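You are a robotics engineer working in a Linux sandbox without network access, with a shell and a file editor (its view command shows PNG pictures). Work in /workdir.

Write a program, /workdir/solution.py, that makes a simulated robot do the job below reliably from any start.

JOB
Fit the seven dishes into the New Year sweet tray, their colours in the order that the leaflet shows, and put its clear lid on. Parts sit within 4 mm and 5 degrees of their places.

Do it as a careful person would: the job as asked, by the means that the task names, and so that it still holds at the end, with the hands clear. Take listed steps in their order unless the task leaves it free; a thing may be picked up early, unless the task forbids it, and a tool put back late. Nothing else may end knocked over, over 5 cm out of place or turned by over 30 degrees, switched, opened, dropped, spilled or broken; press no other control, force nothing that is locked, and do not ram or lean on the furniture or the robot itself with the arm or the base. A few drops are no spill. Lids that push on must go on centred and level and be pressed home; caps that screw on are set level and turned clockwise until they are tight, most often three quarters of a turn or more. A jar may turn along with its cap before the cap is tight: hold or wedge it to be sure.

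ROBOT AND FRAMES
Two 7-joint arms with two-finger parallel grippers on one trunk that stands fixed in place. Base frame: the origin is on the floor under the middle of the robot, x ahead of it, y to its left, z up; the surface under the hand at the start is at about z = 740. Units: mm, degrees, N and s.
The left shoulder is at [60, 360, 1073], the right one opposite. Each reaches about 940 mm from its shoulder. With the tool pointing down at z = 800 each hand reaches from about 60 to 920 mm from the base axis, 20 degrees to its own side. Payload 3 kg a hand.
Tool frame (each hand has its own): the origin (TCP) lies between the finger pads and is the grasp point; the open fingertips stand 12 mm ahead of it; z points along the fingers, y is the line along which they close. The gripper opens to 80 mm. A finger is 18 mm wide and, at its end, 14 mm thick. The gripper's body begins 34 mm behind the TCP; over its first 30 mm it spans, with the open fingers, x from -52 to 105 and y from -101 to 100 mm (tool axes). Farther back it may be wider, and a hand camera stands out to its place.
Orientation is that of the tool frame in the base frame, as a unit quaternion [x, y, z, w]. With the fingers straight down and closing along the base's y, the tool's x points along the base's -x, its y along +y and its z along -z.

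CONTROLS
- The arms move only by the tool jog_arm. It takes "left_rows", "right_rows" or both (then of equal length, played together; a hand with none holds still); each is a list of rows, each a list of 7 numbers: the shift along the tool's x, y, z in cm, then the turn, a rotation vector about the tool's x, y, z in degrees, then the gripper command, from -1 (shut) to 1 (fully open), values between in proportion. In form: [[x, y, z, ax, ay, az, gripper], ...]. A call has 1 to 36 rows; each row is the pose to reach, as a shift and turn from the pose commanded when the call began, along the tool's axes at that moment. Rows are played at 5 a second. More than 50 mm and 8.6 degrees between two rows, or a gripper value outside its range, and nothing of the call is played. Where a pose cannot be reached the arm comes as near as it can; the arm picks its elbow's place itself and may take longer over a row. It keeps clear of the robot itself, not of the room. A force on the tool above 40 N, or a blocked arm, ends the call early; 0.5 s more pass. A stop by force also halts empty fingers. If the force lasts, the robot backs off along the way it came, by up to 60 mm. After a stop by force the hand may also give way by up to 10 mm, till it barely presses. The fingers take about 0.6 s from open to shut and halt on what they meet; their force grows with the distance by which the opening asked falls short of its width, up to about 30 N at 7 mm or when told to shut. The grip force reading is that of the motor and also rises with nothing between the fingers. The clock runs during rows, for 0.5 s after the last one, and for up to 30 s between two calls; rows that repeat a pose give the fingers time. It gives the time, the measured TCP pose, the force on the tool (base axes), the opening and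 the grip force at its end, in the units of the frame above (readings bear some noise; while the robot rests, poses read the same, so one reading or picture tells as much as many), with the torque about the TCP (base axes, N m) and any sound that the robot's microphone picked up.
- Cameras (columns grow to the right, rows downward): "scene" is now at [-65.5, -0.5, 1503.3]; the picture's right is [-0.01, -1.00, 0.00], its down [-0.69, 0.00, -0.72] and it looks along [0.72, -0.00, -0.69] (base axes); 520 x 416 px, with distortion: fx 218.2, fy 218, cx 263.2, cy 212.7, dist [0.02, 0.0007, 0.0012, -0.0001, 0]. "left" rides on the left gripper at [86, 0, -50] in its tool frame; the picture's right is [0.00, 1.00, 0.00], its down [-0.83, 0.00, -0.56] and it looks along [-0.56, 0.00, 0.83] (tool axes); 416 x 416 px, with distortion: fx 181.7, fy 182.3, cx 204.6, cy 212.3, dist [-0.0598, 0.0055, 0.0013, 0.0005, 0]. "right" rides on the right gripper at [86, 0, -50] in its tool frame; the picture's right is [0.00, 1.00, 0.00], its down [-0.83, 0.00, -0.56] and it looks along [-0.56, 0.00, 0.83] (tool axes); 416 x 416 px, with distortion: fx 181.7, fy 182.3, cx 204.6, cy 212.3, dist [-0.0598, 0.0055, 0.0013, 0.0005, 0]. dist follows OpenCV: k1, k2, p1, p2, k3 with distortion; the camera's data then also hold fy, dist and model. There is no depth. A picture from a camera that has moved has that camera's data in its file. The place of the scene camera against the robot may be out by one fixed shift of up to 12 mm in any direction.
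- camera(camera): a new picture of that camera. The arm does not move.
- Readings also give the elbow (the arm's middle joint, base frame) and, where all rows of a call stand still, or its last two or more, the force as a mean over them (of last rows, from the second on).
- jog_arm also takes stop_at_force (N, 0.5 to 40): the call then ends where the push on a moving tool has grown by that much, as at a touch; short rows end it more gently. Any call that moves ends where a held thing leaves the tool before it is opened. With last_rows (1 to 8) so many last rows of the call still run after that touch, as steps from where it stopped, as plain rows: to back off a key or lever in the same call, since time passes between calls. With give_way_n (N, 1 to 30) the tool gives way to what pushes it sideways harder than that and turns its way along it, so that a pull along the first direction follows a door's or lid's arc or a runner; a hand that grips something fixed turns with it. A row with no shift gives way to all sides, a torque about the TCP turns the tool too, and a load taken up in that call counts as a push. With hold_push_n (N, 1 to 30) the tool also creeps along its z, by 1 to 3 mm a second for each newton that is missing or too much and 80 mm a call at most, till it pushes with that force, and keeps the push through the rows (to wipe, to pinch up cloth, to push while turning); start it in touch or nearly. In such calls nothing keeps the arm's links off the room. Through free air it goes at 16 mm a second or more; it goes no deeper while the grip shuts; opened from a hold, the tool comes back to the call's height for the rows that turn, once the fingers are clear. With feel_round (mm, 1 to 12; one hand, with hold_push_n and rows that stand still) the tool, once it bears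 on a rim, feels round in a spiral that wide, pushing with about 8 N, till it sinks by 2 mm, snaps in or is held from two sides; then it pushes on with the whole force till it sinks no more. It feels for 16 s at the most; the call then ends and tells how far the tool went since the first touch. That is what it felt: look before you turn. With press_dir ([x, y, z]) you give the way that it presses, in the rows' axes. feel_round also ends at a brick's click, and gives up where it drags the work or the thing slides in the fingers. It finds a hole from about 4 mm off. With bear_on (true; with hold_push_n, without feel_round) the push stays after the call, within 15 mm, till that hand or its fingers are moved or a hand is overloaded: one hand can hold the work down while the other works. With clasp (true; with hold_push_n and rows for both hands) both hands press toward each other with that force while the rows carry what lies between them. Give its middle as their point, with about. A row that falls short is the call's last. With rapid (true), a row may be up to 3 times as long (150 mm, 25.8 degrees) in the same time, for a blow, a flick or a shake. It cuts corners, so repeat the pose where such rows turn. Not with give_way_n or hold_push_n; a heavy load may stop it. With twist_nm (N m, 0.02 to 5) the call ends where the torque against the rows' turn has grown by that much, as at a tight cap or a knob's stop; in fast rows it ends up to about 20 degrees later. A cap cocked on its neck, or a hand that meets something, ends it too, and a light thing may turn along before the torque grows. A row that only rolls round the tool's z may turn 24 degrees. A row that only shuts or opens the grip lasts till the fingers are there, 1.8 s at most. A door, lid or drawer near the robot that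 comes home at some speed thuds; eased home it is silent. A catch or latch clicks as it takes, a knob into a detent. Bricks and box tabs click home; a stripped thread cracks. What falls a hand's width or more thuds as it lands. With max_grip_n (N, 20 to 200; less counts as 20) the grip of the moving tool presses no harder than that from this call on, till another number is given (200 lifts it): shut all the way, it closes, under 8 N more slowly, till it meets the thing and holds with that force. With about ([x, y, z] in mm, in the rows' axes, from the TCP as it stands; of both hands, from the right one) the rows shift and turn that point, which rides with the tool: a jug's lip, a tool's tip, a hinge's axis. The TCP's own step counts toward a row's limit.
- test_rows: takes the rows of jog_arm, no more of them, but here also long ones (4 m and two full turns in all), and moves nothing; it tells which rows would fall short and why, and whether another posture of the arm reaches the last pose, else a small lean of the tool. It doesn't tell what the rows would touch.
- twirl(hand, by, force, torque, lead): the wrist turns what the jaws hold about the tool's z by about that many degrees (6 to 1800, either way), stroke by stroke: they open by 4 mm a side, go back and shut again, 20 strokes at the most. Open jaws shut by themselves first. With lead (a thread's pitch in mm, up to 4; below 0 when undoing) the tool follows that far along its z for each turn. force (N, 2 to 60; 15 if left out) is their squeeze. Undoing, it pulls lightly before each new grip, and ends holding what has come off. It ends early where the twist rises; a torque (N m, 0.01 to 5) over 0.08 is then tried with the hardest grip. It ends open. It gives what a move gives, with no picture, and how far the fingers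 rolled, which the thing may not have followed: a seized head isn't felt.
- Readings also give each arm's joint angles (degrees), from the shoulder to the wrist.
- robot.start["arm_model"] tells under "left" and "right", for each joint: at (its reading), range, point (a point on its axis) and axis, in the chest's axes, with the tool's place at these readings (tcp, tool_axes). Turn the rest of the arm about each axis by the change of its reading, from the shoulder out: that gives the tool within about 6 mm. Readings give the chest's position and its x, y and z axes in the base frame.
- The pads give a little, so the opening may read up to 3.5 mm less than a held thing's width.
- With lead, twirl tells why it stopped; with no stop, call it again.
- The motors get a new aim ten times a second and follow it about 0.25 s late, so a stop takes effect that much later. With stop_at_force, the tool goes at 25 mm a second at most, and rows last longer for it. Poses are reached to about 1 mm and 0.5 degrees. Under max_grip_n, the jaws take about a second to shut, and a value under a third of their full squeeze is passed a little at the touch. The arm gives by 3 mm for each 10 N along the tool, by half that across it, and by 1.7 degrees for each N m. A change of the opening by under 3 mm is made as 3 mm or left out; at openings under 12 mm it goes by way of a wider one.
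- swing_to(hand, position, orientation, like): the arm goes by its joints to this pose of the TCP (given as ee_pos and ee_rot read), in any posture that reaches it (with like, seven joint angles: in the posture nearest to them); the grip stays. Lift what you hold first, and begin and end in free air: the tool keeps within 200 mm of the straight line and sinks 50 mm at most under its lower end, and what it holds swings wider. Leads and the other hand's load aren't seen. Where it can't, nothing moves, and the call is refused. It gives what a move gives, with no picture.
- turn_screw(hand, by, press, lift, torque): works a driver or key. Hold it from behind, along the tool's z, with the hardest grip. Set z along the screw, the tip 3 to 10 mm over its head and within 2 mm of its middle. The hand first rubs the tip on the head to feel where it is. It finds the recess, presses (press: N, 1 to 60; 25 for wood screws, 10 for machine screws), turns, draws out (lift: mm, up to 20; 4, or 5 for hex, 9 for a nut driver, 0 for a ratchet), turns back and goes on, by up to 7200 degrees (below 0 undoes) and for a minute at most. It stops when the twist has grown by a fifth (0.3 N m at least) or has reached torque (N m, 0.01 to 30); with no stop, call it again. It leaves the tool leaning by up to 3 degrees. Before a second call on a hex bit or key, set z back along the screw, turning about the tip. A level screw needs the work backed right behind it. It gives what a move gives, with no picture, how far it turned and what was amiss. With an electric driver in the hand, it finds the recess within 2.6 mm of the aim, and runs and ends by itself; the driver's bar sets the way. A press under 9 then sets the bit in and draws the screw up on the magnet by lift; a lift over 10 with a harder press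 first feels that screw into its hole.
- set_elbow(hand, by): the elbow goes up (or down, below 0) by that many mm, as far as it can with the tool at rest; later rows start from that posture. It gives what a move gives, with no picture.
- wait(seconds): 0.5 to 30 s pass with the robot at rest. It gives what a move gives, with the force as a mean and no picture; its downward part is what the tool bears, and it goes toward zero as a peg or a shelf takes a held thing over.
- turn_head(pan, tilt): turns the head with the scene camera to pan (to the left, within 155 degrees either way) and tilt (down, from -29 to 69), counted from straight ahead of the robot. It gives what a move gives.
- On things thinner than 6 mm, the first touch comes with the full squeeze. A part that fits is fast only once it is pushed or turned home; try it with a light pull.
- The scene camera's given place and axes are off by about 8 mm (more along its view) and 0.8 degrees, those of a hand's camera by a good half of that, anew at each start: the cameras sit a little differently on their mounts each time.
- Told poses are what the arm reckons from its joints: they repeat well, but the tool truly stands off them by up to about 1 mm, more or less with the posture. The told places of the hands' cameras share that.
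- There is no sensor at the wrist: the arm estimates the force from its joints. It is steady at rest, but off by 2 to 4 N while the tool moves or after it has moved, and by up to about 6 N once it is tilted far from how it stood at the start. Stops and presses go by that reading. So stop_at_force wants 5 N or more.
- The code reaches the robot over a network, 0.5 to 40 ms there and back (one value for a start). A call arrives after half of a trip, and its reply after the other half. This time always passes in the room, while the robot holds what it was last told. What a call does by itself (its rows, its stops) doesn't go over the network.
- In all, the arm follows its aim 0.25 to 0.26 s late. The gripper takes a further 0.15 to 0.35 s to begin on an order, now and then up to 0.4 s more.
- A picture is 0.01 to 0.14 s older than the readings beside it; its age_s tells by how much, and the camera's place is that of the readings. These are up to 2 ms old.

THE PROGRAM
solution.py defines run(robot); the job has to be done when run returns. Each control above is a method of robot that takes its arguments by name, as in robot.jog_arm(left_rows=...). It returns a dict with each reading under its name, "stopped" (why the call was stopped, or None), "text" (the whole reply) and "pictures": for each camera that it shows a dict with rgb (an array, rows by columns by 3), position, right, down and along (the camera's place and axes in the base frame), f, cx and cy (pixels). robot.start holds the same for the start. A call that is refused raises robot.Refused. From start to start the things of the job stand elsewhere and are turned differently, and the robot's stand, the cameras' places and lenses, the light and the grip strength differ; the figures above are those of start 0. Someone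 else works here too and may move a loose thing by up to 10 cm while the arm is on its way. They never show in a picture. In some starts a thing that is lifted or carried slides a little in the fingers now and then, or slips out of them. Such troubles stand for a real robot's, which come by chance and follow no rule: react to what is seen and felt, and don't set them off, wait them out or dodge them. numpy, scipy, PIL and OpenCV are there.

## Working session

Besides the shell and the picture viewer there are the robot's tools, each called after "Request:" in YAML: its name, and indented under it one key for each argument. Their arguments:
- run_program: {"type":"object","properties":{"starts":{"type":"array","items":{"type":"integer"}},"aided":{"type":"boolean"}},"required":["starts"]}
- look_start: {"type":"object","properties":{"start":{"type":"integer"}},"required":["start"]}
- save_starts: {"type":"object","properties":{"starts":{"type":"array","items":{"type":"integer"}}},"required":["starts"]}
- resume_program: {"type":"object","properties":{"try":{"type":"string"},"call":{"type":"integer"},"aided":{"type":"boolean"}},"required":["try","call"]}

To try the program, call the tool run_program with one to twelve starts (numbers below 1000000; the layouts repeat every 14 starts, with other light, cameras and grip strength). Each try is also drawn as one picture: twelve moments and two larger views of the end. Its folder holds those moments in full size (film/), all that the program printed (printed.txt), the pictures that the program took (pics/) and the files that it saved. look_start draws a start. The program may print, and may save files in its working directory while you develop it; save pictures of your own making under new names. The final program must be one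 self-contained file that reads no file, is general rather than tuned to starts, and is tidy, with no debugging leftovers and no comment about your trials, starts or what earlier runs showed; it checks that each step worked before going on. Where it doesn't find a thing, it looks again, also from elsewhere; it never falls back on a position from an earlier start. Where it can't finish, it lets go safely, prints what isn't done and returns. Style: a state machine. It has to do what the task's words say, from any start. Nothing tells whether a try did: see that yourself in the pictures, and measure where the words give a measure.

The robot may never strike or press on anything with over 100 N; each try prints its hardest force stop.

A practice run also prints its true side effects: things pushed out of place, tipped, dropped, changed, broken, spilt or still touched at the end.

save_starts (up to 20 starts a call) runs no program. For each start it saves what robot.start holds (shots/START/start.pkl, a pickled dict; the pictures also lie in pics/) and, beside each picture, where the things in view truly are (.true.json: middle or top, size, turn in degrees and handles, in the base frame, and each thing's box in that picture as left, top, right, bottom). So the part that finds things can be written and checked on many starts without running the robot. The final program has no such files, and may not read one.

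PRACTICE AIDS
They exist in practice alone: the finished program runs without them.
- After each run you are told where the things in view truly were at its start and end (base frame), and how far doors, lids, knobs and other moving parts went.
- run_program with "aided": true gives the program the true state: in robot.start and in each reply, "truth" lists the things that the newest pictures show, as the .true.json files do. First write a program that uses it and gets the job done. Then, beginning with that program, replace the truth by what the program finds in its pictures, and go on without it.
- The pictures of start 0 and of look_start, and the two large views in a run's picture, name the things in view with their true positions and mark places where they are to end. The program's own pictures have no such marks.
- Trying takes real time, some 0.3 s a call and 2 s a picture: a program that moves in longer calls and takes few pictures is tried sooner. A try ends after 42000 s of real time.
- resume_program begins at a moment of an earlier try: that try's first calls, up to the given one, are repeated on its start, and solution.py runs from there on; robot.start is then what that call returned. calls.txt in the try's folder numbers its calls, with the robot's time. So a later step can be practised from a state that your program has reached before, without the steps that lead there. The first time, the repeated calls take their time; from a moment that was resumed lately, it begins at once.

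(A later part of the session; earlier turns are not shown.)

```bash
cd /workdir && cat src/1_geometry.py
```

```text
"""Fits seven dishes into the New Year sweet tray as its leaflet shows, and puts the lid on.

The parts are found by fitting their outlines to the hand cameras' pictures. Each dish is
pinched by a wall, since the tray has no room for fingers around it. The job runs as a state
machine (class Job). Units: mm, degrees, N. Poses are 4 x 4 matrices in the base frame.
"""
import contextlib
import itertools
from dataclasses import dataclass

import cv2
import numpy as np
from scipy.optimize import least_squares, linear_sum_assignment
from scipy.spatial.transform import Rotation, Slerp

# ------------------------------------------------------------------ measures of the parts
TABLE = 740.0
DISH_HEIGHT, RIM_HEIGHT, RIM_RADIUS, SWEETS_HEIGHT = 33.0, 31.5, 1.3, 21.0
SLOT_RADIUS = 64.0                  # from the tray's middle to the middle of an outer dish
TRAY_RADIUS, TRAY_FLOOR, TRAY_HEIGHT = 107.0, 9.0, 23.0
TRAY_WALL_INSIDE, TRAY_WALL_MIDDLE = 95.5, 98.3
TRAY_PROFILE = ((107.5, 6.0), (107.5, 8.5), (100.5, 17.0), (98.0, 23.0))    # radius, height
RIDGE_SECTION = np.array([(-1.0, 9.0), (1.0, 9.0), (1.0, 15.5), (0.0, 18.5), (-1.0, 15.5)])
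RIDGE_APOTHEM = 31.8
LID_RADIUS, LID_PLATE, LID_HEIGHT, LID_SEAT = 105.0, 42.0, 66.0, 9.0
KNOB_PROFILE = ((11.0, 45.0), (11.0, 62.0), (7.0, 66.0))
KNOB_MIDDLE = 56.0
LID_BAND, LID_SHOULDER = (105.7, 2.2), (104.7, 37.7)        # radius, height
LEAFLET_WIDTH, LEAFLET_LENGTH, LEAFLET_LEAN, LEAFLET_FOOT = 420.0, 297.0, 30.0, 6.0
PLAN_MIDDLE, PLAN_RADIUS = (151.5, 63.0, 0.0), 45.5     # the leaflet's view from above

UP = np.array([0.0, 0.0, 1.0])


# ------------------------------------------------------------------ geometry
def unit(vectors):
    return vectors / np.maximum(np.linalg.norm(vectors, axis=-1, keepdims=True), 1e-9)


def wrap(angle, period=360.0):
    return (angle + period / 2) % period - period / 2


def heading(angle):
    """The level unit vector (or vectors) at that angle from the x axis."""
    angle = np.radians(angle)
    return np.stack([np.cos(angle), np.sin(angle), np.zeros_like(angle)], -1)


def bearing(vector):
    return np.degrees(np.arctan2(vector[..., 1], vector[..., 0]))


def screw(values):
    """The pose made of a shift and a rotation vector."""
    matrix = np.eye(4)
    matrix[:3, :3] = cv2.Rodrigues(np.radians(np.asarray(values[3:6], float)))[0]
    matrix[:3, 3] = values[:3]
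    return matrix


def level(x=0.0, y=0.0, z=0.0, yaw=0.0):
    return screw([x, y, z, 0.0, 0.0, yaw])


def raised(pose, height):
    return level(z=height) @ pose


def inverse(pose):
    return np.linalg.inv(pose)


def placed(pose, points):
    """Points given in the frame of a pose (or of each of several), in the outer frame."""
    shift = pose[:3, 3] if pose.ndim == 2 else pose[..., None, :3, 3]
    return points @ pose[..., :3, :3].swapaxes(-1, -2) + shift


def yaw_of(pose):
    return bearing(pose[..., :3, 0])


def tilt_of(pose):
    return np.degrees(np.arccos(np.clip(abs(pose[2, 2]), 0.0, 1.0)))


def turn_between(first, second):
    return np.degrees(Rotation.from_matrix(first[:3, :3].T @ second[:3, :3]).magnitude())


def apart(first, second):
    """The level distance between two poses."""
    return np.linalg.norm(first[..., :2, 3] - second[..., :2, 3], axis=-1)


def flattened(pose, z):
    return level(pose[0, 3], pose[1, 3], z, yaw_of(pose))


def circle(radius, z, count):
    return heading(np.arange(count) * 360.0 / count) * radius + UP * z


def cross_level(eye, points, z):
    """Where the lines of sight from the eye to the points pass the height z."""
    rays = points - eye
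    return eye + rays * ((z - eye[2]) / np.minimum(rays[:, 2], -1e-6))[:, None]


def convex_hull(points):
    """The hull of level points, counter-clockwise."""
    return cv2.convexHull(np.float32(points[:, :2]))[:, 0].astype(float)


def depth_inside(polygon, points):
    """How far the points lie inside a convex, counter-clockwise polygon."""
    sides = unit(np.roll(polygon, -1, 0) - polygon)
    offsets = points[..., None, :2] - polygon
    return (sides[:, 0] * offsets[..., 1] - sides[:, 1] * offsets[..., 0]).min(-1)


def along_sides(starts, ends, spacing, margin):
    """Evenly spread points on straight sides, and the sides' directions there."""
    points, tangents = [], []
    for start, end in zip(starts, ends):
        length = np.linalg.norm(end - start)
        steps = np.linspace(margin, length - margin, int((length - 2 * margin) / spacing) + 1)
        points.append(start + unit(end - start) * steps[:, None])
        tangents.append(np.tile(unit(end - start), (len(steps), 1)))
    return np.vstack(points), np.vstack(tangents)
```

```bash
cd /workdir && cat src/2_vision.py
```

```text
# ------------------------------------------------------------------ pictures
CHANNELS = LIGHT, WARM, GOLD, BRASS = range(4)      # the ways in which a picture is read
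WEAKEST_EDGE = 3.0


class Picture:
    """A hand camera's picture, with the pose and the opening of that hand."""

    def __init__(self, data, tool, opening, mount):
        self.rgb = np.asarray(data["rgb"], np.float32)
        self.tool = tool
        self.focal = np.array([data["f"], data.get("fy", data["f"])])
        self.centre = np.array([data["cx"], data["cy"]])
        self.distortion = np.asarray(data.get("dist", np.zeros(5)), float)
        self.told = np.eye(4)
        axes = np.array([data["right"], data["down"], data["along"]], float).T
        self.told[:3, :3] = Rotation.from_matrix(axes).as_matrix()
        self.told[:3, 3] = data["position"]
        self.set_mount(mount)
        self.balanced = self.rgb / self._colour_cast()
        red, green, blue = self.balanced.transpose(2, 0, 1)
        smooth = cv2.GaussianBlur(green + blue, (0, 0), 1.0)
        self.channels = [cv2.GaussianBlur(channel, (0, 0), 0.5) for channel in (
            self.rgb.mean(2), red - blue, 200.0 * (green - blue) / (smooth + 20.0), 0.4 * red - blue)]
        self.gripper = self.cover(self._gripper_solids(opening))

    def set_mount(self, mount):
        """Corrects the told pose of the camera by the error of its mount."""
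        self.camera = self.told @ screw(mount)
        self.eye = self.camera[:3, 3]

    def _colour_cast(self):
        """The commonest nearly grey colour, which is the table's."""
        pixels = cv2.blur(self.rgb, (5, 5))[:-50:3, ::3].reshape(-1, 3) + 1.0
        pixels = pixels[(pixels.max(1) < 240) & (pixels.min(1) > 25)]
        ratios = np.log(pixels[:, [0, 2]] / pixels[:, [1]])
        counts, bins, _ = np.histogram2d(*ratios.T, bins=50, range=[[-0.45, 0.45]] * 2)
        peak = np.unravel_index(cv2.GaussianBlur(counts, (0, 0), 1.0).argmax(), counts.shape)
        red, blue = np.exp(bins[list(peak)] + (bins[1] - bins[0]) / 2)
        return np.float32([red, 1.0, blue])

    def _gripper_solids(self, opening):
        def block(*levels):
            return np.array([(x, y, z) for half, ys, z in levels for x in (-half, half) for y in ys])

        pad = block((9.5, (0, 14), 12), (9.5, (0, 17), -6))
        link = block((9.5, (6, 17), 0), (10, (8, 27), -22), (12, (6, 32), -36))
        fingers = [(part + [0, opening / 2, 0]) * [1, side, 1]
                   for part in (pad, link) for side in (-1, 1)]
        body = [block((24, (y, y + 25), -36), (34, (y, y + 25), -55)) for y in range(-100, 100, 25)]
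        return [placed(self.tool, solid) for solid in fingers + body]

    def project(self, points):
        local = (points - self.eye) @ self.camera[:3, :3]
        flat = local[..., :2] / np.maximum(local[..., 2:], 1.0)
        flat = flat * np.minimum(1.0, 2.2 / np.linalg.norm(flat + 1e-9, axis=-1, keepdims=True))
        x, y = flat[..., 0], flat[..., 1]
        square = x * x + y * y
        k1, k2, p1, p2, k3 = self.distortion
        radial = 1 + square * (k1 + square * (k2 + square * k3))
        bent = np.stack([x * radial + 2 * p1 * x * y + p2 * (square + 2 * x * x),
                         y * radial + p1 * (square + 2 * y * y) + 2 * p2 * x * y], -1)
        return bent * self.focal + self.centre

    def cover(self, solids):
        """The mask of the pixels on or beside these convex solids."""
        mask = np.zeros(self.rgb.shape[:2], np.uint8)
        for solid in solids:
            cv2.fillConvexPoly(mask, cv2.convexHull(np.int32(np.round(self.project(solid)))), 1)
        return cv2.dilate(mask, cv2.getStructuringElement(cv2.MORPH_ELLIPSE, (7, 7))) > 0

    def shows(self, pixels, covered=None):
        """Which pixels lie in the picture, off the gripper and off the covered mask."""
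        height, width = self.gripper.shape
        columns = np.clip(np.round(pixels[..., 0]), 0, width - 1).astype(int)
        rows = np.clip(np.round(pixels[..., 1]), 0, height - 1).astype(int)
        hidden = self.gripper if covered is None else self.gripper | covered
        inside = (columns > 3) & (columns < width - 4) & (rows > 3) & (rows < height - 4)
        return inside & ~hidden[rows, columns]

    @staticmethod
    def sample(image, pixels):
        """The image's values at a two-dimensional array of pixels."""
        return cv2.remap(image, np.float32(pixels), None, cv2.INTER_LINEAR,
                         borderMode=cv2.BORDER_REPLICATE)

    def colour(self, points, covered=None):
        """The median colour of those points that are in view, or None."""
        pixels = self.project(points)
        pixels = pixels[self.shows(pixels, covered)]
        if len(pixels) < 8:
            return None
        values = self.sample(self.balanced, pixels[None])[0]
        sound = self.sample(self.rgb, pixels[None])[0].max(1) < 245
        return np.median(values[sound] if sound.sum() >= 8 else values, 0)


def saturation(rgb):
    return 1.0 - (rgb.min(-1) + 8.0) / (rgb.max(-1) + 8.0)


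def hue(rgb):
    red, green, blue = np.moveaxis(rgb, -1, 0)
    return np.degrees(np.arctan2(np.sqrt(3) * (green - blue), 2 * red - green - blue))


def colour_gap(first, second):
    return np.hypot(wrap(hue(first) - hue(second)), 25 * (saturation(first) - saturation(second)))


# ------------------------------------------------------------------ outlines of the parts
# An outline is an array with one row for each edge point, in the frame of its part: the point,
# the edge's direction, the direction in which the channel's value rises, and that channel.
def edges(points, tangents, rising, channel):
    return np.column_stack([points, tangents, rising, np.full(len(points), channel)])


def swept_edges(eye, points, tangents, section, channel):
    """Both silhouettes of a bar with that cross-section, which runs through the points."""
    across = np.cross(UP, tangents)
    corners = points[:, None] + across[:, None] * section[:, :1] + UP * section[:, 1:]
    sideways = unit(np.cross(corners.mean(1) - eye, tangents))
    spread = (unit(corners - eye) * sideways[:, None]).sum(-1)
    rows = np.arange(len(points))
    return np.vstack([edges(corners[rows, spread.argmin(1)], tangents, sideways, channel),
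                      edges(corners[rows, spread.argmax(1)], tangents, -sideways, channel)])


def turned_edges(eye, profile, count, channel):
    """The silhouette of a round part, made of the outermost arcs of its profile's circles."""
    found = []
    for radius, z in profile:
        points = circle(radius, z, count)
        outermost = np.ones(count, bool)
        for other, height in profile:
            outermost &= np.linalg.norm(cross_level(eye, points, height)[:, :2], axis=1) > other - 1e-3
        outward = circle(1.0, 0.0, count)[outermost]
        found.append(edges(points[outermost], np.cross(UP, outward), -outward, channel))
    return found


class DishShape:
    """A thin-walled dish. Its frame stands in the middle of its foot."""

    def __init__(self, corners, period):
        self.corners = np.asarray(corners, float)
        self.period = period
        foot = np.column_stack([self.corners, np.zeros(len(corners))])
        self.sides = foot, np.roll(foot, -1, 0)
        self.rim, self.tangents = along_sides(*self.sides, 3.5, 3.0)
        self.rim += UP * RIM_HEIGHT
        outside = foot + unit(foot) * 1.6
        self.solids = [np.vstack([outside, outside + UP * DISH_HEIGHT])]
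        grid = np.mgrid[-45:46:2, -45:46:2, 0:1].reshape(3, -1).T
        self.sweets = grid[depth_inside(self.corners, grid) > 5] + UP * SWEETS_HEIGHT

    def outline(self, eye):
        return swept_edges(eye, self.rim, self.tangents, circle(RIM_RADIUS, 0, 16)[:, :2], LIGHT)

    def lifted_outline(self, eye):
        """Seen from near by, a wall that faces the eye ends at its foot rather than at its rim."""
        outward = np.cross(self.tangents, UP)
        facing = (unit(eye - self.rim) * outward).sum(1) > 0.12
        rims = self.outline(eye)
        blended = np.tile(facing, 2) & ((rims[:, 6:9] * np.tile(outward, (2, 1))).sum(1) < 0)
        feet = edges(self.rim - UP * RIM_HEIGHT + outward * RIM_RADIUS, self.tangents, -outward, LIGHT)
        return np.vstack([rims[~blended], feet[facing]])

    def colour(self, picture, pose, covered=None):
        eye = placed(inverse(pose), picture.eye)
        visible = depth_inside(self.corners, cross_level(eye, self.sweets, DISH_HEIGHT)) > 4
        return picture.colour(placed(pose, self.sweets[visible]), covered)


SECTOR = DishShape(np.array([(35.6, -16.2), (81.8, -42.9), (89.7, -22.4), (92.45, 0.0), (89.7, 22.4),
                             (81.8, 42.9), (35.6, 16.2)]) - [SLOT_RADIUS, 0.0], 360.0)
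HEXAGON = DishShape(heading(np.arange(30.0, 360.0, 60.0))[:, :2] * 28.0 / np.cos(np.pi / 6), 60.0)


def tray_outline(eye):
    """The tray's silhouette and its ridges. Its x axis runs through an outer compartment."""
    spokes = heading(np.arange(30.0, 360.0, 60.0))
    hub = spokes * RIDGE_APOTHEM / np.cos(np.pi / 6)
    points, tangents = along_sides(np.vstack([hub, hub]),
                                   np.vstack([np.roll(hub, -1, 0), spokes * 90.0]), 5.0, 6.0)
    ridges = swept_edges(eye, points, tangents, RIDGE_SECTION, GOLD)
    over_wall = np.linalg.norm(cross_level(eye, ridges[:, :3], TRAY_HEIGHT)[:, :2], axis=1)
    return np.vstack(turned_edges(eye, TRAY_PROFILE, 120, WARM)
                     + [ridges[over_wall < TRAY_WALL_INSIDE - 3]])


def knob_outline(eye):
    """The silhouette of the lid's knob. The lid's frame stands in the middle of its foot."""
    (radius, low), (_, high), _ = KNOB_PROFILE
    swing = np.degrees(np.arccos(min(1.0, radius / np.linalg.norm(eye[:2]))))
    found = turned_edges(eye, KNOB_PROFILE, 40, BRASS)
    if np.linalg.norm(eye[:2]) > 3 * radius:
        for outward in heading(bearing(eye) + np.array([-swing, swing])):
            points = outward * radius + UP * np.linspace(low, high, 5)[:, None]
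            found.append(edges(points, np.tile(UP, (5, 1)), np.tile(-outward, (5, 1)), BRASS))
    return np.vstack(found)


@dataclass(eq=False)
class RoundShape:
    outline: object
    solids: list
    period: float


def cylinder(radius, low, high):
    return np.vstack([circle(radius, low, 36), circle(radius, high, 36)])


TRAY = RoundShape(tray_outline, [cylinder(TRAY_RADIUS, 0, TRAY_HEIGHT)], 60.0)
LID = RoundShape(knob_outline, [cylinder(LID_RADIUS, 0, LID_PLATE), cylinder(20.0, LID_PLATE, LID_HEIGHT)], 30.0)
SHEET = screw([0.0, 0.0, LEAFLET_FOOT, 90.0 - LEAFLET_LEAN, 0.0, 0.0])


def sheet_outline(_eye=None):
    """The lower border of the leaflet's sheet and its round view from above."""
    corners = np.array([(-0.5, 0.4, 0), (-0.5, 0, 0), (0.5, 0, 0), (0.5, 0.4, 0)])
    corners = corners * [LEAFLET_WIDTH, LEAFLET_LENGTH, 0]
    points, tangents = along_sides(corners[:-1], corners[1:], 12.0, 6.0)
    outward = circle(1.0, 0.0, 24)
    return np.vstack([edges(points, tangents, np.cross(UP, tangents), LIGHT),
                      edges(outward * PLAN_RADIUS + PLAN_MIDDLE, np.cross(UP, outward), outward, LIGHT)])


def moved_outline(outline, pose):
    """The outline of a part as seen in the frame in which it has that pose."""
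    def in_frame(eye):
        rows = outline(placed(inverse(pose), eye))
        turn = pose[:3, :3].T
        return edges(placed(pose, rows[:, :3]), rows[:, 3:6] @ turn, rows[:, 6:9] @ turn, rows[:, 9])
    return in_frame


# ------------------------------------------------------------------ fitting outlines
@dataclass
class Match:
    """Points of an outline, and the edges that a picture has near them."""
    points: np.ndarray
    pixels: np.ndarray
    normals: np.ndarray
    channels: np.ndarray
    weights: np.ndarray
    share_in_view: float

    def misses(self, picture, pose):
        return ((picture.project(placed(pose, self.points)) - self.pixels) * self.normals).sum(1)


@dataclass
class Fit:
    pose: np.ndarray
    support: float          # the share of the outline in view that lies on edges
    match: Match


def best_of(fits):
    return max(filter(None, fits), key=lambda fit: fit.support * fit.match.share_in_view, default=None)


def match_edges(picture, outline, pose, reach, covered):
    """Looks across the outline for edges up to `reach` pixels away."""
    rows = outline(placed(inverse(pose), picture.eye))
    points, turn = placed(pose, rows[:, :3]), pose[:3, :3].T
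    pixels = picture.project(points)
    along = unit(picture.project(points + rows[:, 3:6] @ turn) - pixels)
    normals = along[:, ::-1] * [1, -1]
    rising = picture.project(points + rows[:, 6:9] @ turn) - pixels
    normals *= np.where((normals * rising).sum(1) < 0, -1, 1)[:, None]
    seen = picture.shows(pixels, covered)
    rows, pixels, along, normals = rows[seen], pixels[seen], along[seen], normals[seen]
    channels = rows[:, 9].astype(int)

    steps = np.arange(-reach - 1, reach + 1.01, 0.5)
    across = pixels[:, None] + normals[:, None] * steps[:, None]
    profiles = np.zeros(across.shape[:2])
    for channel in np.unique(channels):
        own = channels == channel
        for shift in (-1.2, 0.0, 1.2):
            profiles[own] += picture.sample(
                picture.channels[channel], across[own] + along[own, None] * shift) / 3
    slopes = (profiles[:, 2:] - profiles[:, :-2]) / WEAKEST_EDGE
    before, here, after = slopes[:, :-2], slopes[:, 1:-1], slopes[:, 2:]
    steps = steps[2:-2]
    peaks = (here >= before) & (here > after) & (here > 1.0)
    merit = np.where(peaks, np.sqrt(abs(here)) * np.exp(-(steps / reach) ** 2), 0.0)
    best = np.arange(len(rows)), merit.argmax(1)
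    bend = np.minimum(before[best] - 2 * here[best] + after[best], -1e-6)
    offsets = steps[best[1]] + 0.25 * np.clip((before[best] - after[best]) / bend, -1, 1)
    weights = np.where(peaks[best], np.clip(here[best] / 4.0, 0.0, 1.0), 0.0)
    return Match(rows[:, :3], pixels + normals * offsets[:, None], normals, channels, weights,
                 seen.mean())


def fit_outline(picture, outline, guess, freedom, covered=None, frame=None, reaches=(6, 4, 2.5, 2)):
    """Moves a guessed pose until the outline lies on the picture's edges.

    `freedom` tells how far the pose may be off along and about the axes of `frame`. Blur widens
    thin lines, so each channel also gets an offset of its edges.
    """
    frame = guess if frame is None else frame
    local = inverse(frame) @ guess
    stiffness = 1.0 / np.square(np.r_[freedom, [0.3] * len(CHANNELS)])
    values = np.zeros(len(stiffness))
    for reach in reaches:
        match = match_edges(picture, outline, frame @ screw(values) @ local, reach, covered)
        widening = np.eye(len(CHANNELS))[match.channels]

        def misses(trial):
            return match.misses(picture, frame @ screw(trial) @ local) - widening @ trial[6:]

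        errors = misses(values)
        slopes = np.column_stack([(misses(values + 0.01 * step) - errors) / 0.01
< truncated lines 318-364 >
...       for _ in range(count):
            row, column = np.unravel_index(scores.argmax(), scores.shape)
            if scores[row, column] < least:
                return
            yield row, column
            cv2.circle(scores, (int(column), int(row)), int(distance / self.CELL), 0.0, -1)


@dataclass
class Sighting:
    shape: DishShape
    pose: np.ndarray
    colour: np.ndarray
    quality: float


def rim_scores(view, shape, rows, columns):
    """For each of these cells, how well a rim fits about it, and at which yaw."""
    white = cv2.GaussianBlur(np.log(view.rgb.min(2) + 15.0), (0, 0), 0.5)
    border = 30
    lines = []
    for x, y, _ in heading(np.arange(0.0, 180.0, 15.0)) * 5.0 / view.CELL:
        beside = (cv2.warpAffine(white, np.float32([[1, 0, side * y], [0, 1, side * x]]),
                                 white.shape[::-1]) for side in (-1, 1))
        line = sum(np.clip((white - other) / 0.25, -0.3, 1) for other in beside) / 2
        lines.append(np.pad(np.where(view.valid, line, 0.3), border))
    lines = np.array(lines)
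    yaws = np.arange(0.0, shape.period, 4.0)
    scores = []
    for yaw in yaws:
        cells = np.round(placed(level(yaw=yaw), shape.rim[::2]) / view.CELL).astype(int) + border
        ways = np.round((bearing(shape.tangents[::2]) + yaw + 90) / 15).astype(int) % 12
        scores.append(lines[ways, rows[:, None] + cells[:, 0], columns[:, None] + cells[:, 1]].mean(1))
    return np.max(scores, 0), yaws[np.argmax(scores, 0)]


def find_dishes(picture, covered=None, foot=0.0):
    """The dishes that stand with their feet at that height over the table."""
    view = TableView(picture, foot + RIM_HEIGHT, covered)
    rows, columns = np.nonzero(view.mean_within(view.coloured, 0, 26, 0.6) > 0.12)
    if not len(rows):
        return []
    found = []
    for shape in (SECTOR, HEXAGON):
        scores, yaws = np.zeros((2, *view.valid.shape))
        scores[rows, columns], yaws[rows, columns] = rim_scores(view, shape, rows, columns)
        for cell in view.peaks(scores, 0.42, 12, 16):
            guess = level(*view.GRID[cell], TABLE + foot, yaws[cell])
            fit = fit_outline(picture, shape.outline, guess, (6, 6, 2.5, 0.1, 0.1, 6), covered,
                              reaches=(3, 2.5, 2))
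            colour = shape.colour(picture, fit.pose, covered)
            rim = picture.colour(placed(fit.pose, shape.rim), covered)
            if (fit.support > 0.55 and fit.match.share_in_view > 0.7 and colour is not None
                    and saturation(colour) > 0.13 and saturation(rim) < 0.35):
                quality = fit.support * np.sqrt(fit.match.share_in_view) * (0.5 + scores[cell] / 2)
                found.append(Sighting(shape, fit.pose, colour, quality))
    return distinct(found)


def distinct(sightings):
    """Of sightings that overlap, the best one."""
    kept = []
    for sighting in sorted(sightings, key=lambda each: -each.quality):
        if all(apart(sighting.pose, other.pose) > 45 for other in kept):
            kept.append(sighting)
    return kept


def fit_loose(picture, shape, guess):
    """Fits a dish that may stand at any height and aslant, or one that lies on its side on the table."""
    outline = shape.outline if tilt_of(guess) < 12.0 else shape.lifted_outline
    freedom = LOOSE if tilt_of(guess) < 89.0 else STANDING
    for reaches in ((8, 5, 3), (4, 2.5, 2)):
        middle = level(*placed(guess, UP * RIM_HEIGHT))
        fit = fit_outline(picture, outline, guess, freedom, None, middle, reaches)
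        guess = fit.pose
    return fit


def patches_of(picture, colour, other_colours):
    """Points on the lines of sight to patches of that colour which could be a dish's sweets."""
    view = TableView(picture, 45.0)
    smooth = cv2.blur(view.rgb, (3, 3))
    nearest_other = np.min([colour_gap(smooth, other) for other in other_colours], 0)
    alike = (view.coloured > 0.2) & (colour_gap(smooth, colour) < np.minimum(nearest_other + 2.0, 18.0))
    _, _, stats, middles = cv2.connectedComponentsWithStats(
        cv2.morphologyEx(np.uint8(alike), cv2.MORPH_OPEN, np.ones((4, 4))))
    areas = stats[:, cv2.CC_STAT_AREA] * view.CELL ** 2
    return [np.r_[view.GRID[0, 0] + middles[index, ::-1] * view.CELL, view.z]
            for index in np.argsort(-areas) if 200.0 < areas[index] < 6000.0]


def fallen_guesses(picture, shape, patch):
    """Poses in which a dish that shows at that patch may lean, stand on other things or lie on its side."""
    white = np.log(picture.balanced.min(2) + 15.0)
    lines = cv2.morphologyEx(cv2.GaussianBlur(white, (0, 0), 0.8), cv2.MORPH_TOPHAT,
                             cv2.getStructuringElement(cv2.MORPH_ELLIPSE, (9, 9)))
    lines = cv2.GaussianBlur(np.clip(lines / 0.25, 0, 1) * (saturation(picture.balanced) < 0.3), (0, 0), 2.0)
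    seeds = patch + np.mgrid[-16:17:4, -16:17:4, 0:1].reshape(3, -1).T

    def likeliest(turns, heights, count):
        """Of these turns about the rim's middle at these heights, those with the rim on light lines."""
        turns = np.array([turn for turn in turns if turn[:3, 2] @ unit(picture.eye - patch) > 0.4])
        if not len(turns):
            return []
        turns = turns @ level(z=-RIM_HEIGHT)
        rims = placed(turns, shape.rim[::3])
        middles = np.vstack([cross_level(picture.eye, seeds, TABLE + height) for height in heights])
        scores = np.array([picture.sample(lines, picture.project(rims + middle)).mean(1) for middle in middles])
        return [level(*middles[scores[:, turn].argmax()]) @ turns[turn] for turn in np.argsort(-scores.max(0))[:count]]

    leaning = [screw(np.r_[0, 0, 0, tilt * axis]) @ level(yaw=yaw)
               for tilt, count in ((0, 1), (17, 6), (34, 10), (51, 12))
               for axis in circle(1.0, 0.0, count) for yaw in np.arange(0.0, shape.period, 10.0)]
    lying = [level(yaw=yaw) @ screw(np.r_[0, 0, 0, 90.0 * unit(end - start)])
             for start, end in zip(*shape.sides) for yaw in np.arange(0.0, 360.0, 10.0)]
    return likeliest(leaning, (36.0, 54.0, 72.0), 24) + likeliest(lying, (30.0,), 10)


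def find_tray(picture, covered=None):
    """The best fit of the tray: a large red disc."""
    view = TableView(picture, 14.0, covered)
    red = np.clip((view.rgb[..., 0] / (view.rgb[..., 1:].max(2) + 5) - 1.3) / 0.4, 0, 1)
    scores = view.mean_within(red, 70, 102, 0.6) - view.mean_within(red, 112, 130, 0.6)
    fits = []
    for cell in view.peaks(scores, 0.3, 60, 2):
        guess = level(*view.GRID[cell], TABLE)
        centred = fit_outline(picture, tray_outline, guess, STANDING[:5] + (0.1,), covered,
                              reaches=(12, 6, 3)).pose
        fits += [fit_outline(picture, tray_outline, centred @ level(yaw=yaw), (3, 3, 2.5, 0.1, 0.1, 6),
                             covered, reaches=(4, 2.5, 2)) for yaw in np.arange(0.0, 60.0, 6.0)]
    fits = [fit for fit in fits if fit.support > 0.55 and fit.match.share_in_view > 0.3]
    return max(fits, key=lambda fit: fit.support, default=None)


def golden_spots(picture):
    """Points on the lines of sight to small, vividly golden spots, such as the lid's knob."""
    view = TableView(picture, KNOB_MIDDLE + 10.0)
    golden = (np.clip((saturation(view.rgb) - 0.3) / 0.2, 0, 1) * (abs(hue(view.rgb) - 35.0) < 25.0))
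    scores = view.mean_within(golden, 0, 8, 0.9) - 2 * view.mean_within(golden, 22, 32, 0.5)
    return [np.r_[view.GRID[cell], view.z] for cell in view.peaks(scores, 0.4, 30, 6)]


def fit_knob(picture, spot, rise=0.0):
    """The fit of a knob that shows at that spot, for a level lid that far over the table; or None."""
    knob = cross_level(picture.eye, spot[None], TABLE + rise + KNOB_MIDDLE)[0]
    fit = fit_outline(picture, knob_outline, level(*(knob - UP * KNOB_MIDDLE)), (8, 8, 0.5, 0.1, 0.1, 0.1))
    return fit if fit.support > 0.62 and fit.match.share_in_view > 0.7 else None


def lid_scores(picture, poses):
    """How well the picture shows the lid's golden band and its faint shoulder at these poses."""
    def across(image, radius, z, steps):
        pixels = picture.project(placed(poses, circle(radius, z, 72)))
        outward = unit(pixels - pixels.mean(1, keepdims=True))
        return picture.shows(pixels), *(picture.sample(image, pixels + step * outward) for step in steps)

    def mean(values, seen):
        return (values * seen).sum(1) / np.maximum(seen.sum(1), seen.shape[1] / 2)

    red, _, blue = cv2.GaussianBlur(picture.balanced + 10.0, (0, 0), 0.8).transpose(2, 0, 1)
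    seen, inner, middle, outer = across(np.log(red / blue), *LID_BAND, (-2.5, 0.0, 2.5))
    band = mean(np.clip(middle - np.maximum(inner, outer), -0.02, 0.06) + 0.006, seen)
    seen, inner, outer = across(np.log(picture.channels[LIGHT] + 10.0), *LID_SHOULDER, (-1.0, 1.0))
    return band + mean(np.clip(outer - inner, 0.0, 0.06) - 0.01, seen)


def lid_about(picture, knobs, yaw):
    """The pose of a lid that hangs, leans or stands with its knob at one of these points; or None."""
    upright = level(z=-KNOB_MIDDLE, yaw=yaw)
    leans = np.array([screw([0, 0, 0, x, y, 0]) for x, y in itertools.product(range(-17, 18), repeat=2)
                      if np.hypot(x, y) < 17.5]) @ upright
    poses = np.vstack([level(*knob) @ leans for knob in knobs])
    poses = poses[placed(poses, circle(LID_RADIUS, 0.0, 24))[..., 2].min(1) > TABLE - 4.0]
    scores = lid_scores(picture, poses)
    if scores.max() < 0.012:
        return None
    pose = poses[scores.argmax()]
    return pose if tilt_of(pose) > 2.5 else level(*placed(pose, UP * KNOB_MIDDLE)) @ upright


def find_lid(picture, guess):
    """The pose of the lid, at whatever height and lean; or None."""
    spots = [placed(guess, UP * KNOB_MIDDLE)] + golden_spots(picture)
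    fit = best_of(fit_knob(picture, spot, rise) for spot in spots for rise in (0.0, 12.0, 24.0))
    if fit is None:
        return None
    sight = placed(fit.pose, UP[None] * KNOB_MIDDLE)
    knobs = [cross_level(picture.eye, sight, TABLE + KNOB_MIDDLE + rise)[0] for rise in np.arange(0.0, 33.0, 1.5)]
    pose = lid_about(picture, knobs, yaw_of(guess))
    if pose is not None and tilt_of(pose) < 1.0 and pose[2, 3] < TABLE + 4.0:
        return level(*(knobs[0] - UP * KNOB_MIDDLE), yaw_of(guess))
    return pose


def find_leaflet(picture):
    """The fit of the leaflet, which stands behind the parts and faces the robot."""
    outline = moved_outline(sheet_outline, SHEET)
    rows = outline(picture.eye)
    light = np.log(cv2.GaussianBlur(picture.channels[LIGHT], (0, 0), 1.0) + 10.0)
    places = np.mgrid[860:1140:7.0, -400:300:7.0, TABLE:TABLE + 1].reshape(3, -1).T
    guesses = []
    for yaw in np.arange(-120.0, -59.0, 3.0):
        inside, outside = (
            picture.project(places[:, None] + placed(level(yaw=yaw), rows[:, :3] + step * rows[:, 6:9]))
            for step in (6.0, -6.0))
        contrast = picture.sample(light, inside) - picture.sample(light, outside)
        scores = (np.clip(contrast, -0.2, 0.2) * picture.shows(inside) * picture.shows(outside)).mean(1)
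        guesses.append((scores.max(), level(*places[scores.argmax()], yaw)))
    fits = [fit_outline(picture, outline, guess, (10, 10, 3, 1, 0.1, 4))
            for _, guess in sorted(guesses, key=lambda each: -each[0])[:3]]
    fits = [fit for fit in fits if fit.support > 0.82 and fit.match.share_in_view > 0.7]
    return max(fits, key=lambda fit: fit.support, default=None)


def leaflet_colours(picture, leaflet):
    """The colours of the six outer dishes in the view from above, counter-clockwise from the right."""
    radii, swings = np.mgrid[0.45:0.76:0.05, -12:13:4].reshape(2, -1)
    return [picture.colour(placed(leaflet @ SHEET,
                                  heading(angle + swings) * radii[:, None] * PLAN_RADIUS + PLAN_MIDDLE))
            for angle in range(0, 360, 60)]


def fit_slipped(picture, outline, guess, freedom, swings, gain):
    """The fit of a part between the fingers, where it may have slid or swung."""
    def fit_from(x, z, swing):
        start = picture.tool @ screw([x, 0, z, 0, swing, 0]) @ inverse(picture.tool) @ guess
        return fit_outline(picture, outline, start, freedom, frame=picture.tool)

    fit = fit_from(0, 0, 0)
    if fit.support > 0.8:
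        return fit
    slipped = best_of(fit_from(*slip) for slip in itertools.product((-6, 0, 6), (0, 5), swings))
    return slipped if slipped.support > fit.support + gain else fit


def fit_held(picture, shape, guess):
    """The pose of the dish or the lid in the hand, or None."""
    if shape is not LID:
        fit = fit_slipped(picture, shape.lifted_outline, guess, PINCHED, range(-24, 25, 8), 0.08)
        return fit.pose if fit.support > 0.5 else None
    fit = fit_slipped(picture, knob_outline, guess, HANGING, [0], 0.2)
    knob = placed(fit.pose if fit.support > 0.5 else guess, UP * KNOB_MIDDLE)
    return lid_about(picture, [knob], yaw_of(guess))


class Calibration:
    """Finds the error of a camera's mount that makes views of one dish from all sides agree."""

    def __init__(self, shape, pose):
        self.shape, self.pose, self.mount = shape, pose, np.zeros(6)
        self.views = []

    def add(self, picture):
        picture.set_mount(self.mount)
        shifts = itertools.product((0.0, -14.0, 14.0), repeat=2)
        guesses = [level(x, y) @ self.pose for x, y in shifts]
        guesses += [each.pose for each in find_dishes(picture)
                    if each.shape is self.shape and apart(each.pose, self.pose) < 30.0]
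        fit = best_of(fit_loose(picture, self.shape, guess) for guess in guesses)
        if fit.support > 0.75:
            self.views.append((picture, fit))
            self._adjust()

    def _adjust(self):
        def misses(values):
            pose, offsets = level(*values[6:8], TABLE, values[8]), values[9:].reshape(-1, 3)
            errors = [values[:6] / MOUNT_ERROR, offsets.ravel() / 0.5]
            for (picture, fit), offset in zip(self.views, offsets):
                picture.set_mount(values[:6])
                errors.append(fit.match.misses(picture, level(*offset) @ pose) * fit.match.weights)
            return np.concatenate(errors)

        values = np.r_[self.mount, self.pose[:2, 3], yaw_of(self.pose), np.zeros(3 * len(self.views))]
        for loss in ("linear", "soft_l1"):
            values = least_squares(misses, values, loss=loss, x_scale="jac", max_nfev=25).x
        self.mount, self.pose = values[:6], level(*values[6:8], TABLE, values[8])

    def agrees(self):
        """Whether the views are enough, and all show the dish at one place."""
        for picture, _ in self.views:
            picture.set_mount(self.mount)
            fit = fit_outline(picture, self.shape.outline, self.pose, (6, 6, 6, 0.5, 0.5, 3))
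            if fit.support < 0.7 or apart(fit.pose, self.pose) > 1.3 or abs(fit.pose[2, 3] - TABLE) > 3.0:
                return False
        return len(self.views) >= 4
```

```bash
cd /workdir && sed -n 315,368p src/2_vision.py
```

```text
        errors = misses(values)
        slopes = np.column_stack([(misses(values + 0.01 * step) - errors) / 0.01
                                  for step in np.eye(len(values))[:6]] + [-widening])
        for scale in (reach, reach / 2, reach / 3):
            weighted = slopes.T * match.weights / (1 + (errors / scale) ** 2) ** 2
            change = np.linalg.solve(weighted @ slopes + np.diag(stiffness),
                                     -weighted @ errors - stiffness * values)
            values, errors = values + change, errors + slopes @ change
    hits = (match.weights > 0) & (abs(errors) < 0.9)
    return Fit(frame @ screw(values) @ local, hits.sum() / max(len(hits), 12), match)


STANDING = (15.0, 15.0, 1.0, 0.1, 0.1, 10.0)        # the freedom of a part that stands level
LOOSE = (10.0, 10.0, 8.0, 8.0, 8.0, 10.0)
PINCHED = (4.0, 1.0, 4.0, 2.0, 6.0, 2.0)            # along and about the tool's axes
HANGING = (4.0, 1.0, 4.0, 0.5, 0.5, 0.5)
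MOUNT_ERROR = (5.0, 5.0, 8.0, 0.4, 0.4, 0.4)        # along and about the camera's axes


# ------------------------------------------------------------------ searching the table
class TableView:
    """A picture redrawn as a map of the level plane at some height over the table."""
    CELL = 2.0
    GRID = np.mgrid[400:1100:CELL, -650:600:CELL].transpose(1, 2, 0)

    def __init__(self, picture, height, covered=None):
        self.z = TABLE + height
        points = np.dstack([self.GRID, np.full(self.GRID.shape[:2], self.z)])
        self.pixels = picture.project(points)
        distance = np.linalg.norm(points - picture.eye, axis=-1)
        self.valid = (picture.shows(self.pixels, covered) & (distance < 520)
                      & (picture.eye[2] - self.z > 0.38 * distance))
        self.rgb = picture.sample(picture.balanced, self.pixels)
        self.coloured = np.clip((saturation(self.rgb) - 0.12) / 0.15, 0, 1) * self.valid

    def mean_within(self, values, inner, outer, least):
        """The mean of the visible values in a ring about each cell; 0 if too little is seen."""
        size = int(outer / self.CELL)
        radii = np.hypot(*np.mgrid[-size:size + 1, -size:size + 1]) * self.CELL
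        kernel = np.float32((radii >= inner) & (radii <= outer))
        total, count = (cv2.filter2D(np.float32(layer), -1, kernel / kernel.sum(),
                                     borderType=cv2.BORDER_CONSTANT)
                        for layer in (values * self.valid, self.valid))
        return total / np.maximum(count, least)

    def peaks(self, scores, least, distance, count):
        """The cells of the highest scores that lie at least that distance apart."""
        scores = np.float32(scores)
        for _ in range(count):
            row, column = np.unravel_index(scores.argmax(), scores.shape)
            if scores[row, column] < least:
                return
            yield row, column
```

```bash
cd /workdir && cat src/3_planning.py
```

```text
# ------------------------------------------------------------------ what an arm can do
SHOULDERS = {"left": np.array([60.0, 360.0, 1073.0]), "right": np.array([60.0, -360.0, 1073.0])}
MIDDLE_ROLL = {"left": 125.0, "right": -125.0}
ARM_LENGTH, WRIST_BEHIND, WRIST_ASIDE = 719.3, 207.0, 88.0
LEAST_REACH, MOST_ROLL, ROW_TURN = 10.0, 160.0, 7.0
EASY_STRAIN, REGRIP_COST = 1.0, 1.5
LYING_TILT, TIPPING_TILT = 58.0, 52.0
CAMERA_IN_TOOL = np.array([86.0, 0.0, -50.0])
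LOOK_HEIGHT = 70.0                  # of the hand over its grip
SAFE_HEIGHT = TABLE + 100.0         # at which the empty hand travels


def tool_pose(position, yaw, tilt):
    """Fingers down and tilted toward yaw. The camera is on that side, and rises with the tilt."""
    return level(*position, yaw) @ screw([0, 0, 0, 0, -tilt, 0]) @ screw([0, 0, 0, 180, 0, 0])


def viewing_pose(point, distance, yaw, tilt):
    """The pose of a tool whose camera has the point that far before it."""
    turned = tool_pose(np.zeros(3), yaw, tilt)
    seen = CAMERA_IN_TOOL + distance * np.array([-0.35, 0.0, 0.937])
    return level(*(point - placed(turned, seen))) @ turned


def views_round(side, point):
    """Viewing poses on four sides of a point, at different distances."""
    facing = bearing(point - SHOULDERS[side]) + MIDDLE_ROLL[side]
    for distance, roll, tilt in ((200, 50, 10), (170, 135, 20), (150, -45, 10), (140, -125, 10)):
        pose = viewing_pose(point, distance, facing - roll * np.sign(MIDDLE_ROLL[side]), tilt)
        yield raised(pose, max(0.0, SAFE_HEIGHT - pose[2, 3]))


def views_from_above(point, distance):
    return np.array([viewing_pose(point, distance, yaw, tilt)
                     for yaw in range(0, 360, 20) for tilt in (0, 10, 20, 30)])


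def views_from_beside(point, yaw):
    """Poses on that side of a point, from which the camera sees into a dish that lies on its side."""
    return np.array([level(*point[:2], yaw=yaw + swing) @ tool_pose((60.0, 0.0, SAFE_HEIGHT + 15.0), 0.0, tilt)
                     for swing in (-10.0, 0.0, 10.0) for tilt in (-20.0, -10.0)])


def spare_reach(side, tools):
    """How much farther the arm could stretch at these poses."""
    fingers = tools[..., :3, 2]
    wrist = tools[..., :3, 3] - WRIST_BEHIND * fingers - SHOULDERS[side]
    along = (wrist * fingers).sum(-1)
    across = np.sqrt(np.maximum((wrist * wrist).sum(-1) - along ** 2, 0.0))
    return ARM_LENGTH - np.hypot(across - WRIST_ASIDE, along)


def wrist_roll(side, tools):
    """How far the wrist is rolled from the middle of its range at these poses."""
    return wrap(yaw_of(tools) - bearing(tools[..., :3, 3] - SHOULDERS[side]) - MIDDLE_ROLL[side])


def blend(side, start, end, shares):
    """Poses at these shares of the straight way, turning the way that the wrist allows."""
    ends, shares = np.array([start, end]), np.asarray(shares, float)[:, None]
    yaws = bearing(ends[:, :3, 3] - SHOULDERS[side]) + MIDDLE_ROLL[side] + wrist_roll(side, ends)
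    leans = Rotation.from_euler("z", -yaws[:, None], degrees=True) * Rotation.from_matrix(ends[:, :3, :3])
    poses = np.tile(np.eye(4), (len(shares), 1, 1))
    poses[:, :3, 3] = start[:3, 3] + shares * (end[:3, 3] - start[:3, 3])
    poses[:, :3, :3] = (Rotation.from_euler("z", yaws[0] + shares * (yaws[1] - yaws[0]), degrees=True)
                        * Slerp([0, 1], leans)(shares[:, 0])).as_matrix()
    return poses


def stretch(side, start, end, step):
    """Poses after start up to end, no more than a step and a small turn apart."""
    angle = 8 * turn_between(start, blend(side, start, end, [1 / 8])[0])
    count = int(max(np.linalg.norm(end[:3, 3] - start[:3, 3]) / step, angle / ROW_TURN)) + 1
    return blend(side, start, end, np.arange(1, count + 1) / count)


def gripper_points(opening):
    """Points on the leading faces of the fingers, the gripper's body and the wrist."""
    fingers = [(x, side * (opening / 2 + y), z) for x in (-9, 0, 9) for side in (-1, 1)
               for y, z in ((0, 12), (7, 12), (14, 12), (27, -22))]
    body = [(x, y, -34) for x in (-52, -26, 0, 35, 70, 105) for y in range(-100, 101, 20)]
    return np.vstack([fingers, body, circle(70, -110, 8), circle(120, -WRIST_BEHIND, 8)])


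class Obstacles:
    """A map of how high things stand on the table."""
    CELL, CORNER, MARGIN = 2.0, np.array([200.0, -900.0]), 3.0

    def __init__(self, solids):
        self.heights = np.full((600, 900), TABLE, np.float32)
        for solid in sorted(solids, key=lambda each: each[:, 2].max()):
            cells = np.int32(np.round((convex_hull(solid) - self.CORNER) / self.CELL))
            cv2.fillConvexPoly(self.heights, cells[:, ::-1], float(solid[:, 2].max()))
        size = 2 * int(round(self.MARGIN / self.CELL)) + 1
        self.heights = cv2.dilate(self.heights, cv2.getStructuringElement(cv2.MORPH_ELLIPSE, (size, size)))

    def under(self, points):
        cells = np.round((points[..., :2] - self.CORNER) / self.CELL).astype(int)
        cells = np.clip(cells, 0, np.array(self.heights.shape) - 1)
        return self.heights[cells[..., 0], cells[..., 1]]

    def clearance(self, poses, points):
        """For each pose, how far the lowest of its points stays over what is below it."""
        spread = placed(poses, points)
        return (spread[..., 2] - self.under(spread)).min(-1)


def penalty(spare):
    """Near 0 where there is much to spare, infinite where something is lacking."""
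    return np.where(spare >= 0, np.exp(-abs(spare)), np.inf)


def arm_strain(side, tools):
    """How awkward these poses are for the arm."""
    return (penalty((spare_reach(side, tools) - LEAST_REACH) / 12.0)
            + penalty((MOST_ROLL - abs(wrist_roll(side, tools))) / 15.0))


def crowding(tools, obstacles, opening):
    """How near the gripper comes to other things at these poses."""
    return penalty((obstacles.clearance(tools, gripper_points(opening)) - 2.0) / 4.0)


def strain(side, tools, obstacles, opening):
    costs = arm_strain(side, tools)
    reached = np.isfinite(costs)
    costs[reached] += crowding(tools[reached], obstacles, opening)
    return costs


def ways(side, start, end, obstacles, points, step):
    """Yields ways through free air for a tool with these points, the straighter ones first.

    Each way has one bend, and does its turning before, at or after that bend.
    """
    first, last = start[:3, 3], end[:3, 3]
    offsets = sorted(itertools.product(range(-150, 151, 50), repeat=2), key=lambda each: np.hypot(*each))
    bends = [(first + last) / 2 + [x, y, 0.0] for x, y in offsets]
    before, halfway, after = blend(side, start, end, (0.0, 0.5, 1.0))
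    turnings = ([halfway], [before], [after], [before, after])
    reach = min(LEAST_REACH, spare_reach(side, start)) - 3.0
    roll = max(MOST_ROLL, abs(wrist_roll(side, start))) + 3.0
    if spare_reach(side, end) < reach or abs(wrist_roll(side, end)) > roll:
        return
    for rise, bend, turning in itertools.product((0.0, 30.0), bends[:1] + [first, last] + bends[1:], turnings):
        stops = [level(*(bend - turned[:3, 3])) @ turned for turned in turning]
        stops = [raised(stop, rise) for stop in [start] + stops + [end]] if rise else stops
        poses = np.vstack([stretch(side, *pair, step) for pair in itertools.pairwise([start] + stops + [end])])
        if (spare_reach(side, poses).min() > reach and abs(wrist_roll(side, poses)).max() < roll
                and obstacles.clearance(poses, points).min() > 4.0):
            yield poses


# ------------------------------------------------------------------ grips
@dataclass(eq=False)
class Handling:
    """The ways to hold a part."""
    grips: np.ndarray       # poses of the tool in the part's frame
    costs: np.ndarray
    opening: float          # of the fingers before and after the grip
    widths: tuple           # the least and the most that the fingers read with the part between them
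    slack: float            # by how much a touch may stop the fingers short of the grip
    carried_at: float       # the height of its lowest point on the way
    in_sight: bool = True   # whether the camera can make the part out from these grips


def wall(shape, index, distance=None):
    """A point on one of a dish's walls, by default its middle, and the wall's direction."""
    start, end = shape.corners[index], shape.corners[(index + 1) % len(shape.corners)]
    point = (start + end) / 2 if distance is None else start + unit(end - start) * distance
    return point, bearing(end - start)


def pinches(walls, lowest, tilts):
    """Grips on upright walls with the fingertips no lower than that, and their costs.

    The fingers may tilt along a wall: that adds to the reach and lets the camera look down.
    """
    grips, costs = [], []
    for (point, direction), flip, tilt in itertools.product(walls, (0, 180), tilts):
        tips = np.r_[point, lowest + 9.0 * np.sin(np.radians(tilt))]
        grips.append(tool_pose(tips, direction + flip, tilt) @ level(z=-12.0))
        costs.append(((tilt - 17.0) / 25.0) ** 2)
    return np.array(grips), np.array(costs)


def dish_handling(walls):
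    tilts = (0, 10, 15, 20, 25, 30)
    grips, costs = pinches(walls, SWEETS_HEIGHT + 1.5, tilts)
    return Handling(grips, costs, 20.0, (1.2, 5.0), 4.0, TABLE + 53.0)


def crosswise_handling(shape, pose):
    """A dish that lies on its side is held from above, by its foot and its rim."""
    walls = placed(pose, shape.rim - UP * (RIM_HEIGHT - DISH_HEIGHT / 2))
    top = walls[walls[:, 2] > walls[:, 2].max() - 3.0].mean(0)
    grips, costs = pinches([(top[:2], bearing(pose[:3, 2]) + 90.0)], top[2] - 13.0, (0, 10, 20))
    return Handling(inverse(pose) @ grips, costs, 56.0, (27.0, 40.0), 5.0, TABLE + 53.0, in_sight=False)


HANDLING = {
    SECTOR: dish_handling([wall(SECTOR, 0, 17), wall(SECTOR, 0, 27), wall(SECTOR, 2), wall(SECTOR, 3),
                           wall(SECTOR, 5, 26), wall(SECTOR, 5, 36), wall(SECTOR, 6)]),
    HEXAGON: dish_handling([wall(HEXAGON, index) for index in range(6)]),
    TRAY: Handling(*pinches([(heading(angle)[:2] * TRAY_WALL_MIDDLE, angle + 90.0)
                             for angle in np.arange(0.0, 360.0, 60.0)], TRAY_FLOOR + 4.0, (0, 10)),
                   24.0, (3.0, 9.0), 3.0, TABLE),
    LID: Handling(*pinches([((0.0, 0.0), angle) for angle in np.arange(0.0, 180.0, 15.0)],
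                           LID_PLATE + 2.5, (5, 10, 15, 20, 25)), 44.0, (15.0, 25.0), 9.0, TABLE + 58.0),
}


# ------------------------------------------------------------------ transfers
@dataclass
class Transfer:
    """One move of a part by one hand."""
    side: str
    handling: Handling
    grip: np.ndarray
    goal: np.ndarray
    final: bool             # False if the part is only set down to be gripped anew
    cost: float


def grip_strains(poses, handling, obstacles):
    """For each hand, the strain of each grip on a part at each of these poses."""
    tools = poses[:, None] @ handling.grips
    return {side: strain(side, tools, obstacles, handling.opening) for side in SHOULDERS}


def best_transfer(pose, goals, handling, obstacles, further_costs, final):
    """The cheapest transfer to one of the goals, with these further costs for each goal and grip."""
    taking, setting = (grip_strains(poses, handling, obstacles) for poses in (pose[None], goals))
    costs = {side: taking[side] + setting[side] + handling.costs + further_costs for side in SHOULDERS}
    side = min(costs, key=lambda each: costs[each].min())
    goal, grip = np.unravel_index(costs[side].argmin(), costs[side].shape)
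    return Transfer(side, handling, handling.grips[grip], goals[goal], final, costs[side][goal, grip])


def onward_costs(spots, goals, handling, obstacles):
    """For a part set down at each of these spots, the cost of taking it on to one of the goals."""
    taking, setting = (grip_strains(poses, handling, obstacles) for poses in (spots, goals))
    costs = [(taking[side] + setting[side].min(0) + handling.costs).min(1) for side in SHOULDERS]
    return np.min(costs, 0) + apart(spots, goals[0]) / 500.0


def likeness(grips, grip):
    """1 for the grips that are the same as that one, less for those elsewhere or turned otherwise."""
    near = np.linalg.norm(grips[:, :3, 3] - grip[:3, 3], axis=1) < 15.0
    return near * (0.5 + 0.5 * np.exp(-np.linalg.norm(grips[:, :3, :3] - grip[:3, :3], axis=(1, 2))))


def plan_transfer(pose, goals, handling, obstacles, spots, failed):
    """The best way to one of the goals, or to a free spot from where another grip gets there."""
    doubts = sum(likeness(handling.grips, grip) for grip in failed)
    turning = abs(wrap(yaw_of(goals) - yaw_of(pose)))[:, None] / 500.0
    best = best_transfer(pose, goals, handling, obstacles, doubts + turning, True)
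    if best.cost > REGRIP_COST and len(spots):
        onward = onward_costs(spots, goals, handling, obstacles)[:, None] + REGRIP_COST
        staged = best_transfer(pose, spots, handling, obstacles, doubts + onward, False)
        best = min(best, staged, key=lambda transfer: transfer.cost)
    return best if np.isfinite(best.cost) else None


def plan_righting(shape, pose, obstacles, spots):
    """Stands a dish that lies on its side on the edge of its foot, from where it tips upright."""
    if not len(spots):
        return None
    down = unit(pose[2, :3] * [-1.0, -1.0, 0.0])
    edge = level(*down * (shape.sides[0] @ down).max())
    goals = spots @ edge @ screw(np.r_[0, 0, 0, TIPPING_TILT * np.cross(UP, down)]) @ inverse(edge)
    best = best_transfer(pose, goals, crosswise_handling(shape, pose), obstacles,
                         apart(goals, pose)[:, None] / 200.0, False)
    return best if np.isfinite(best.cost) else None
```

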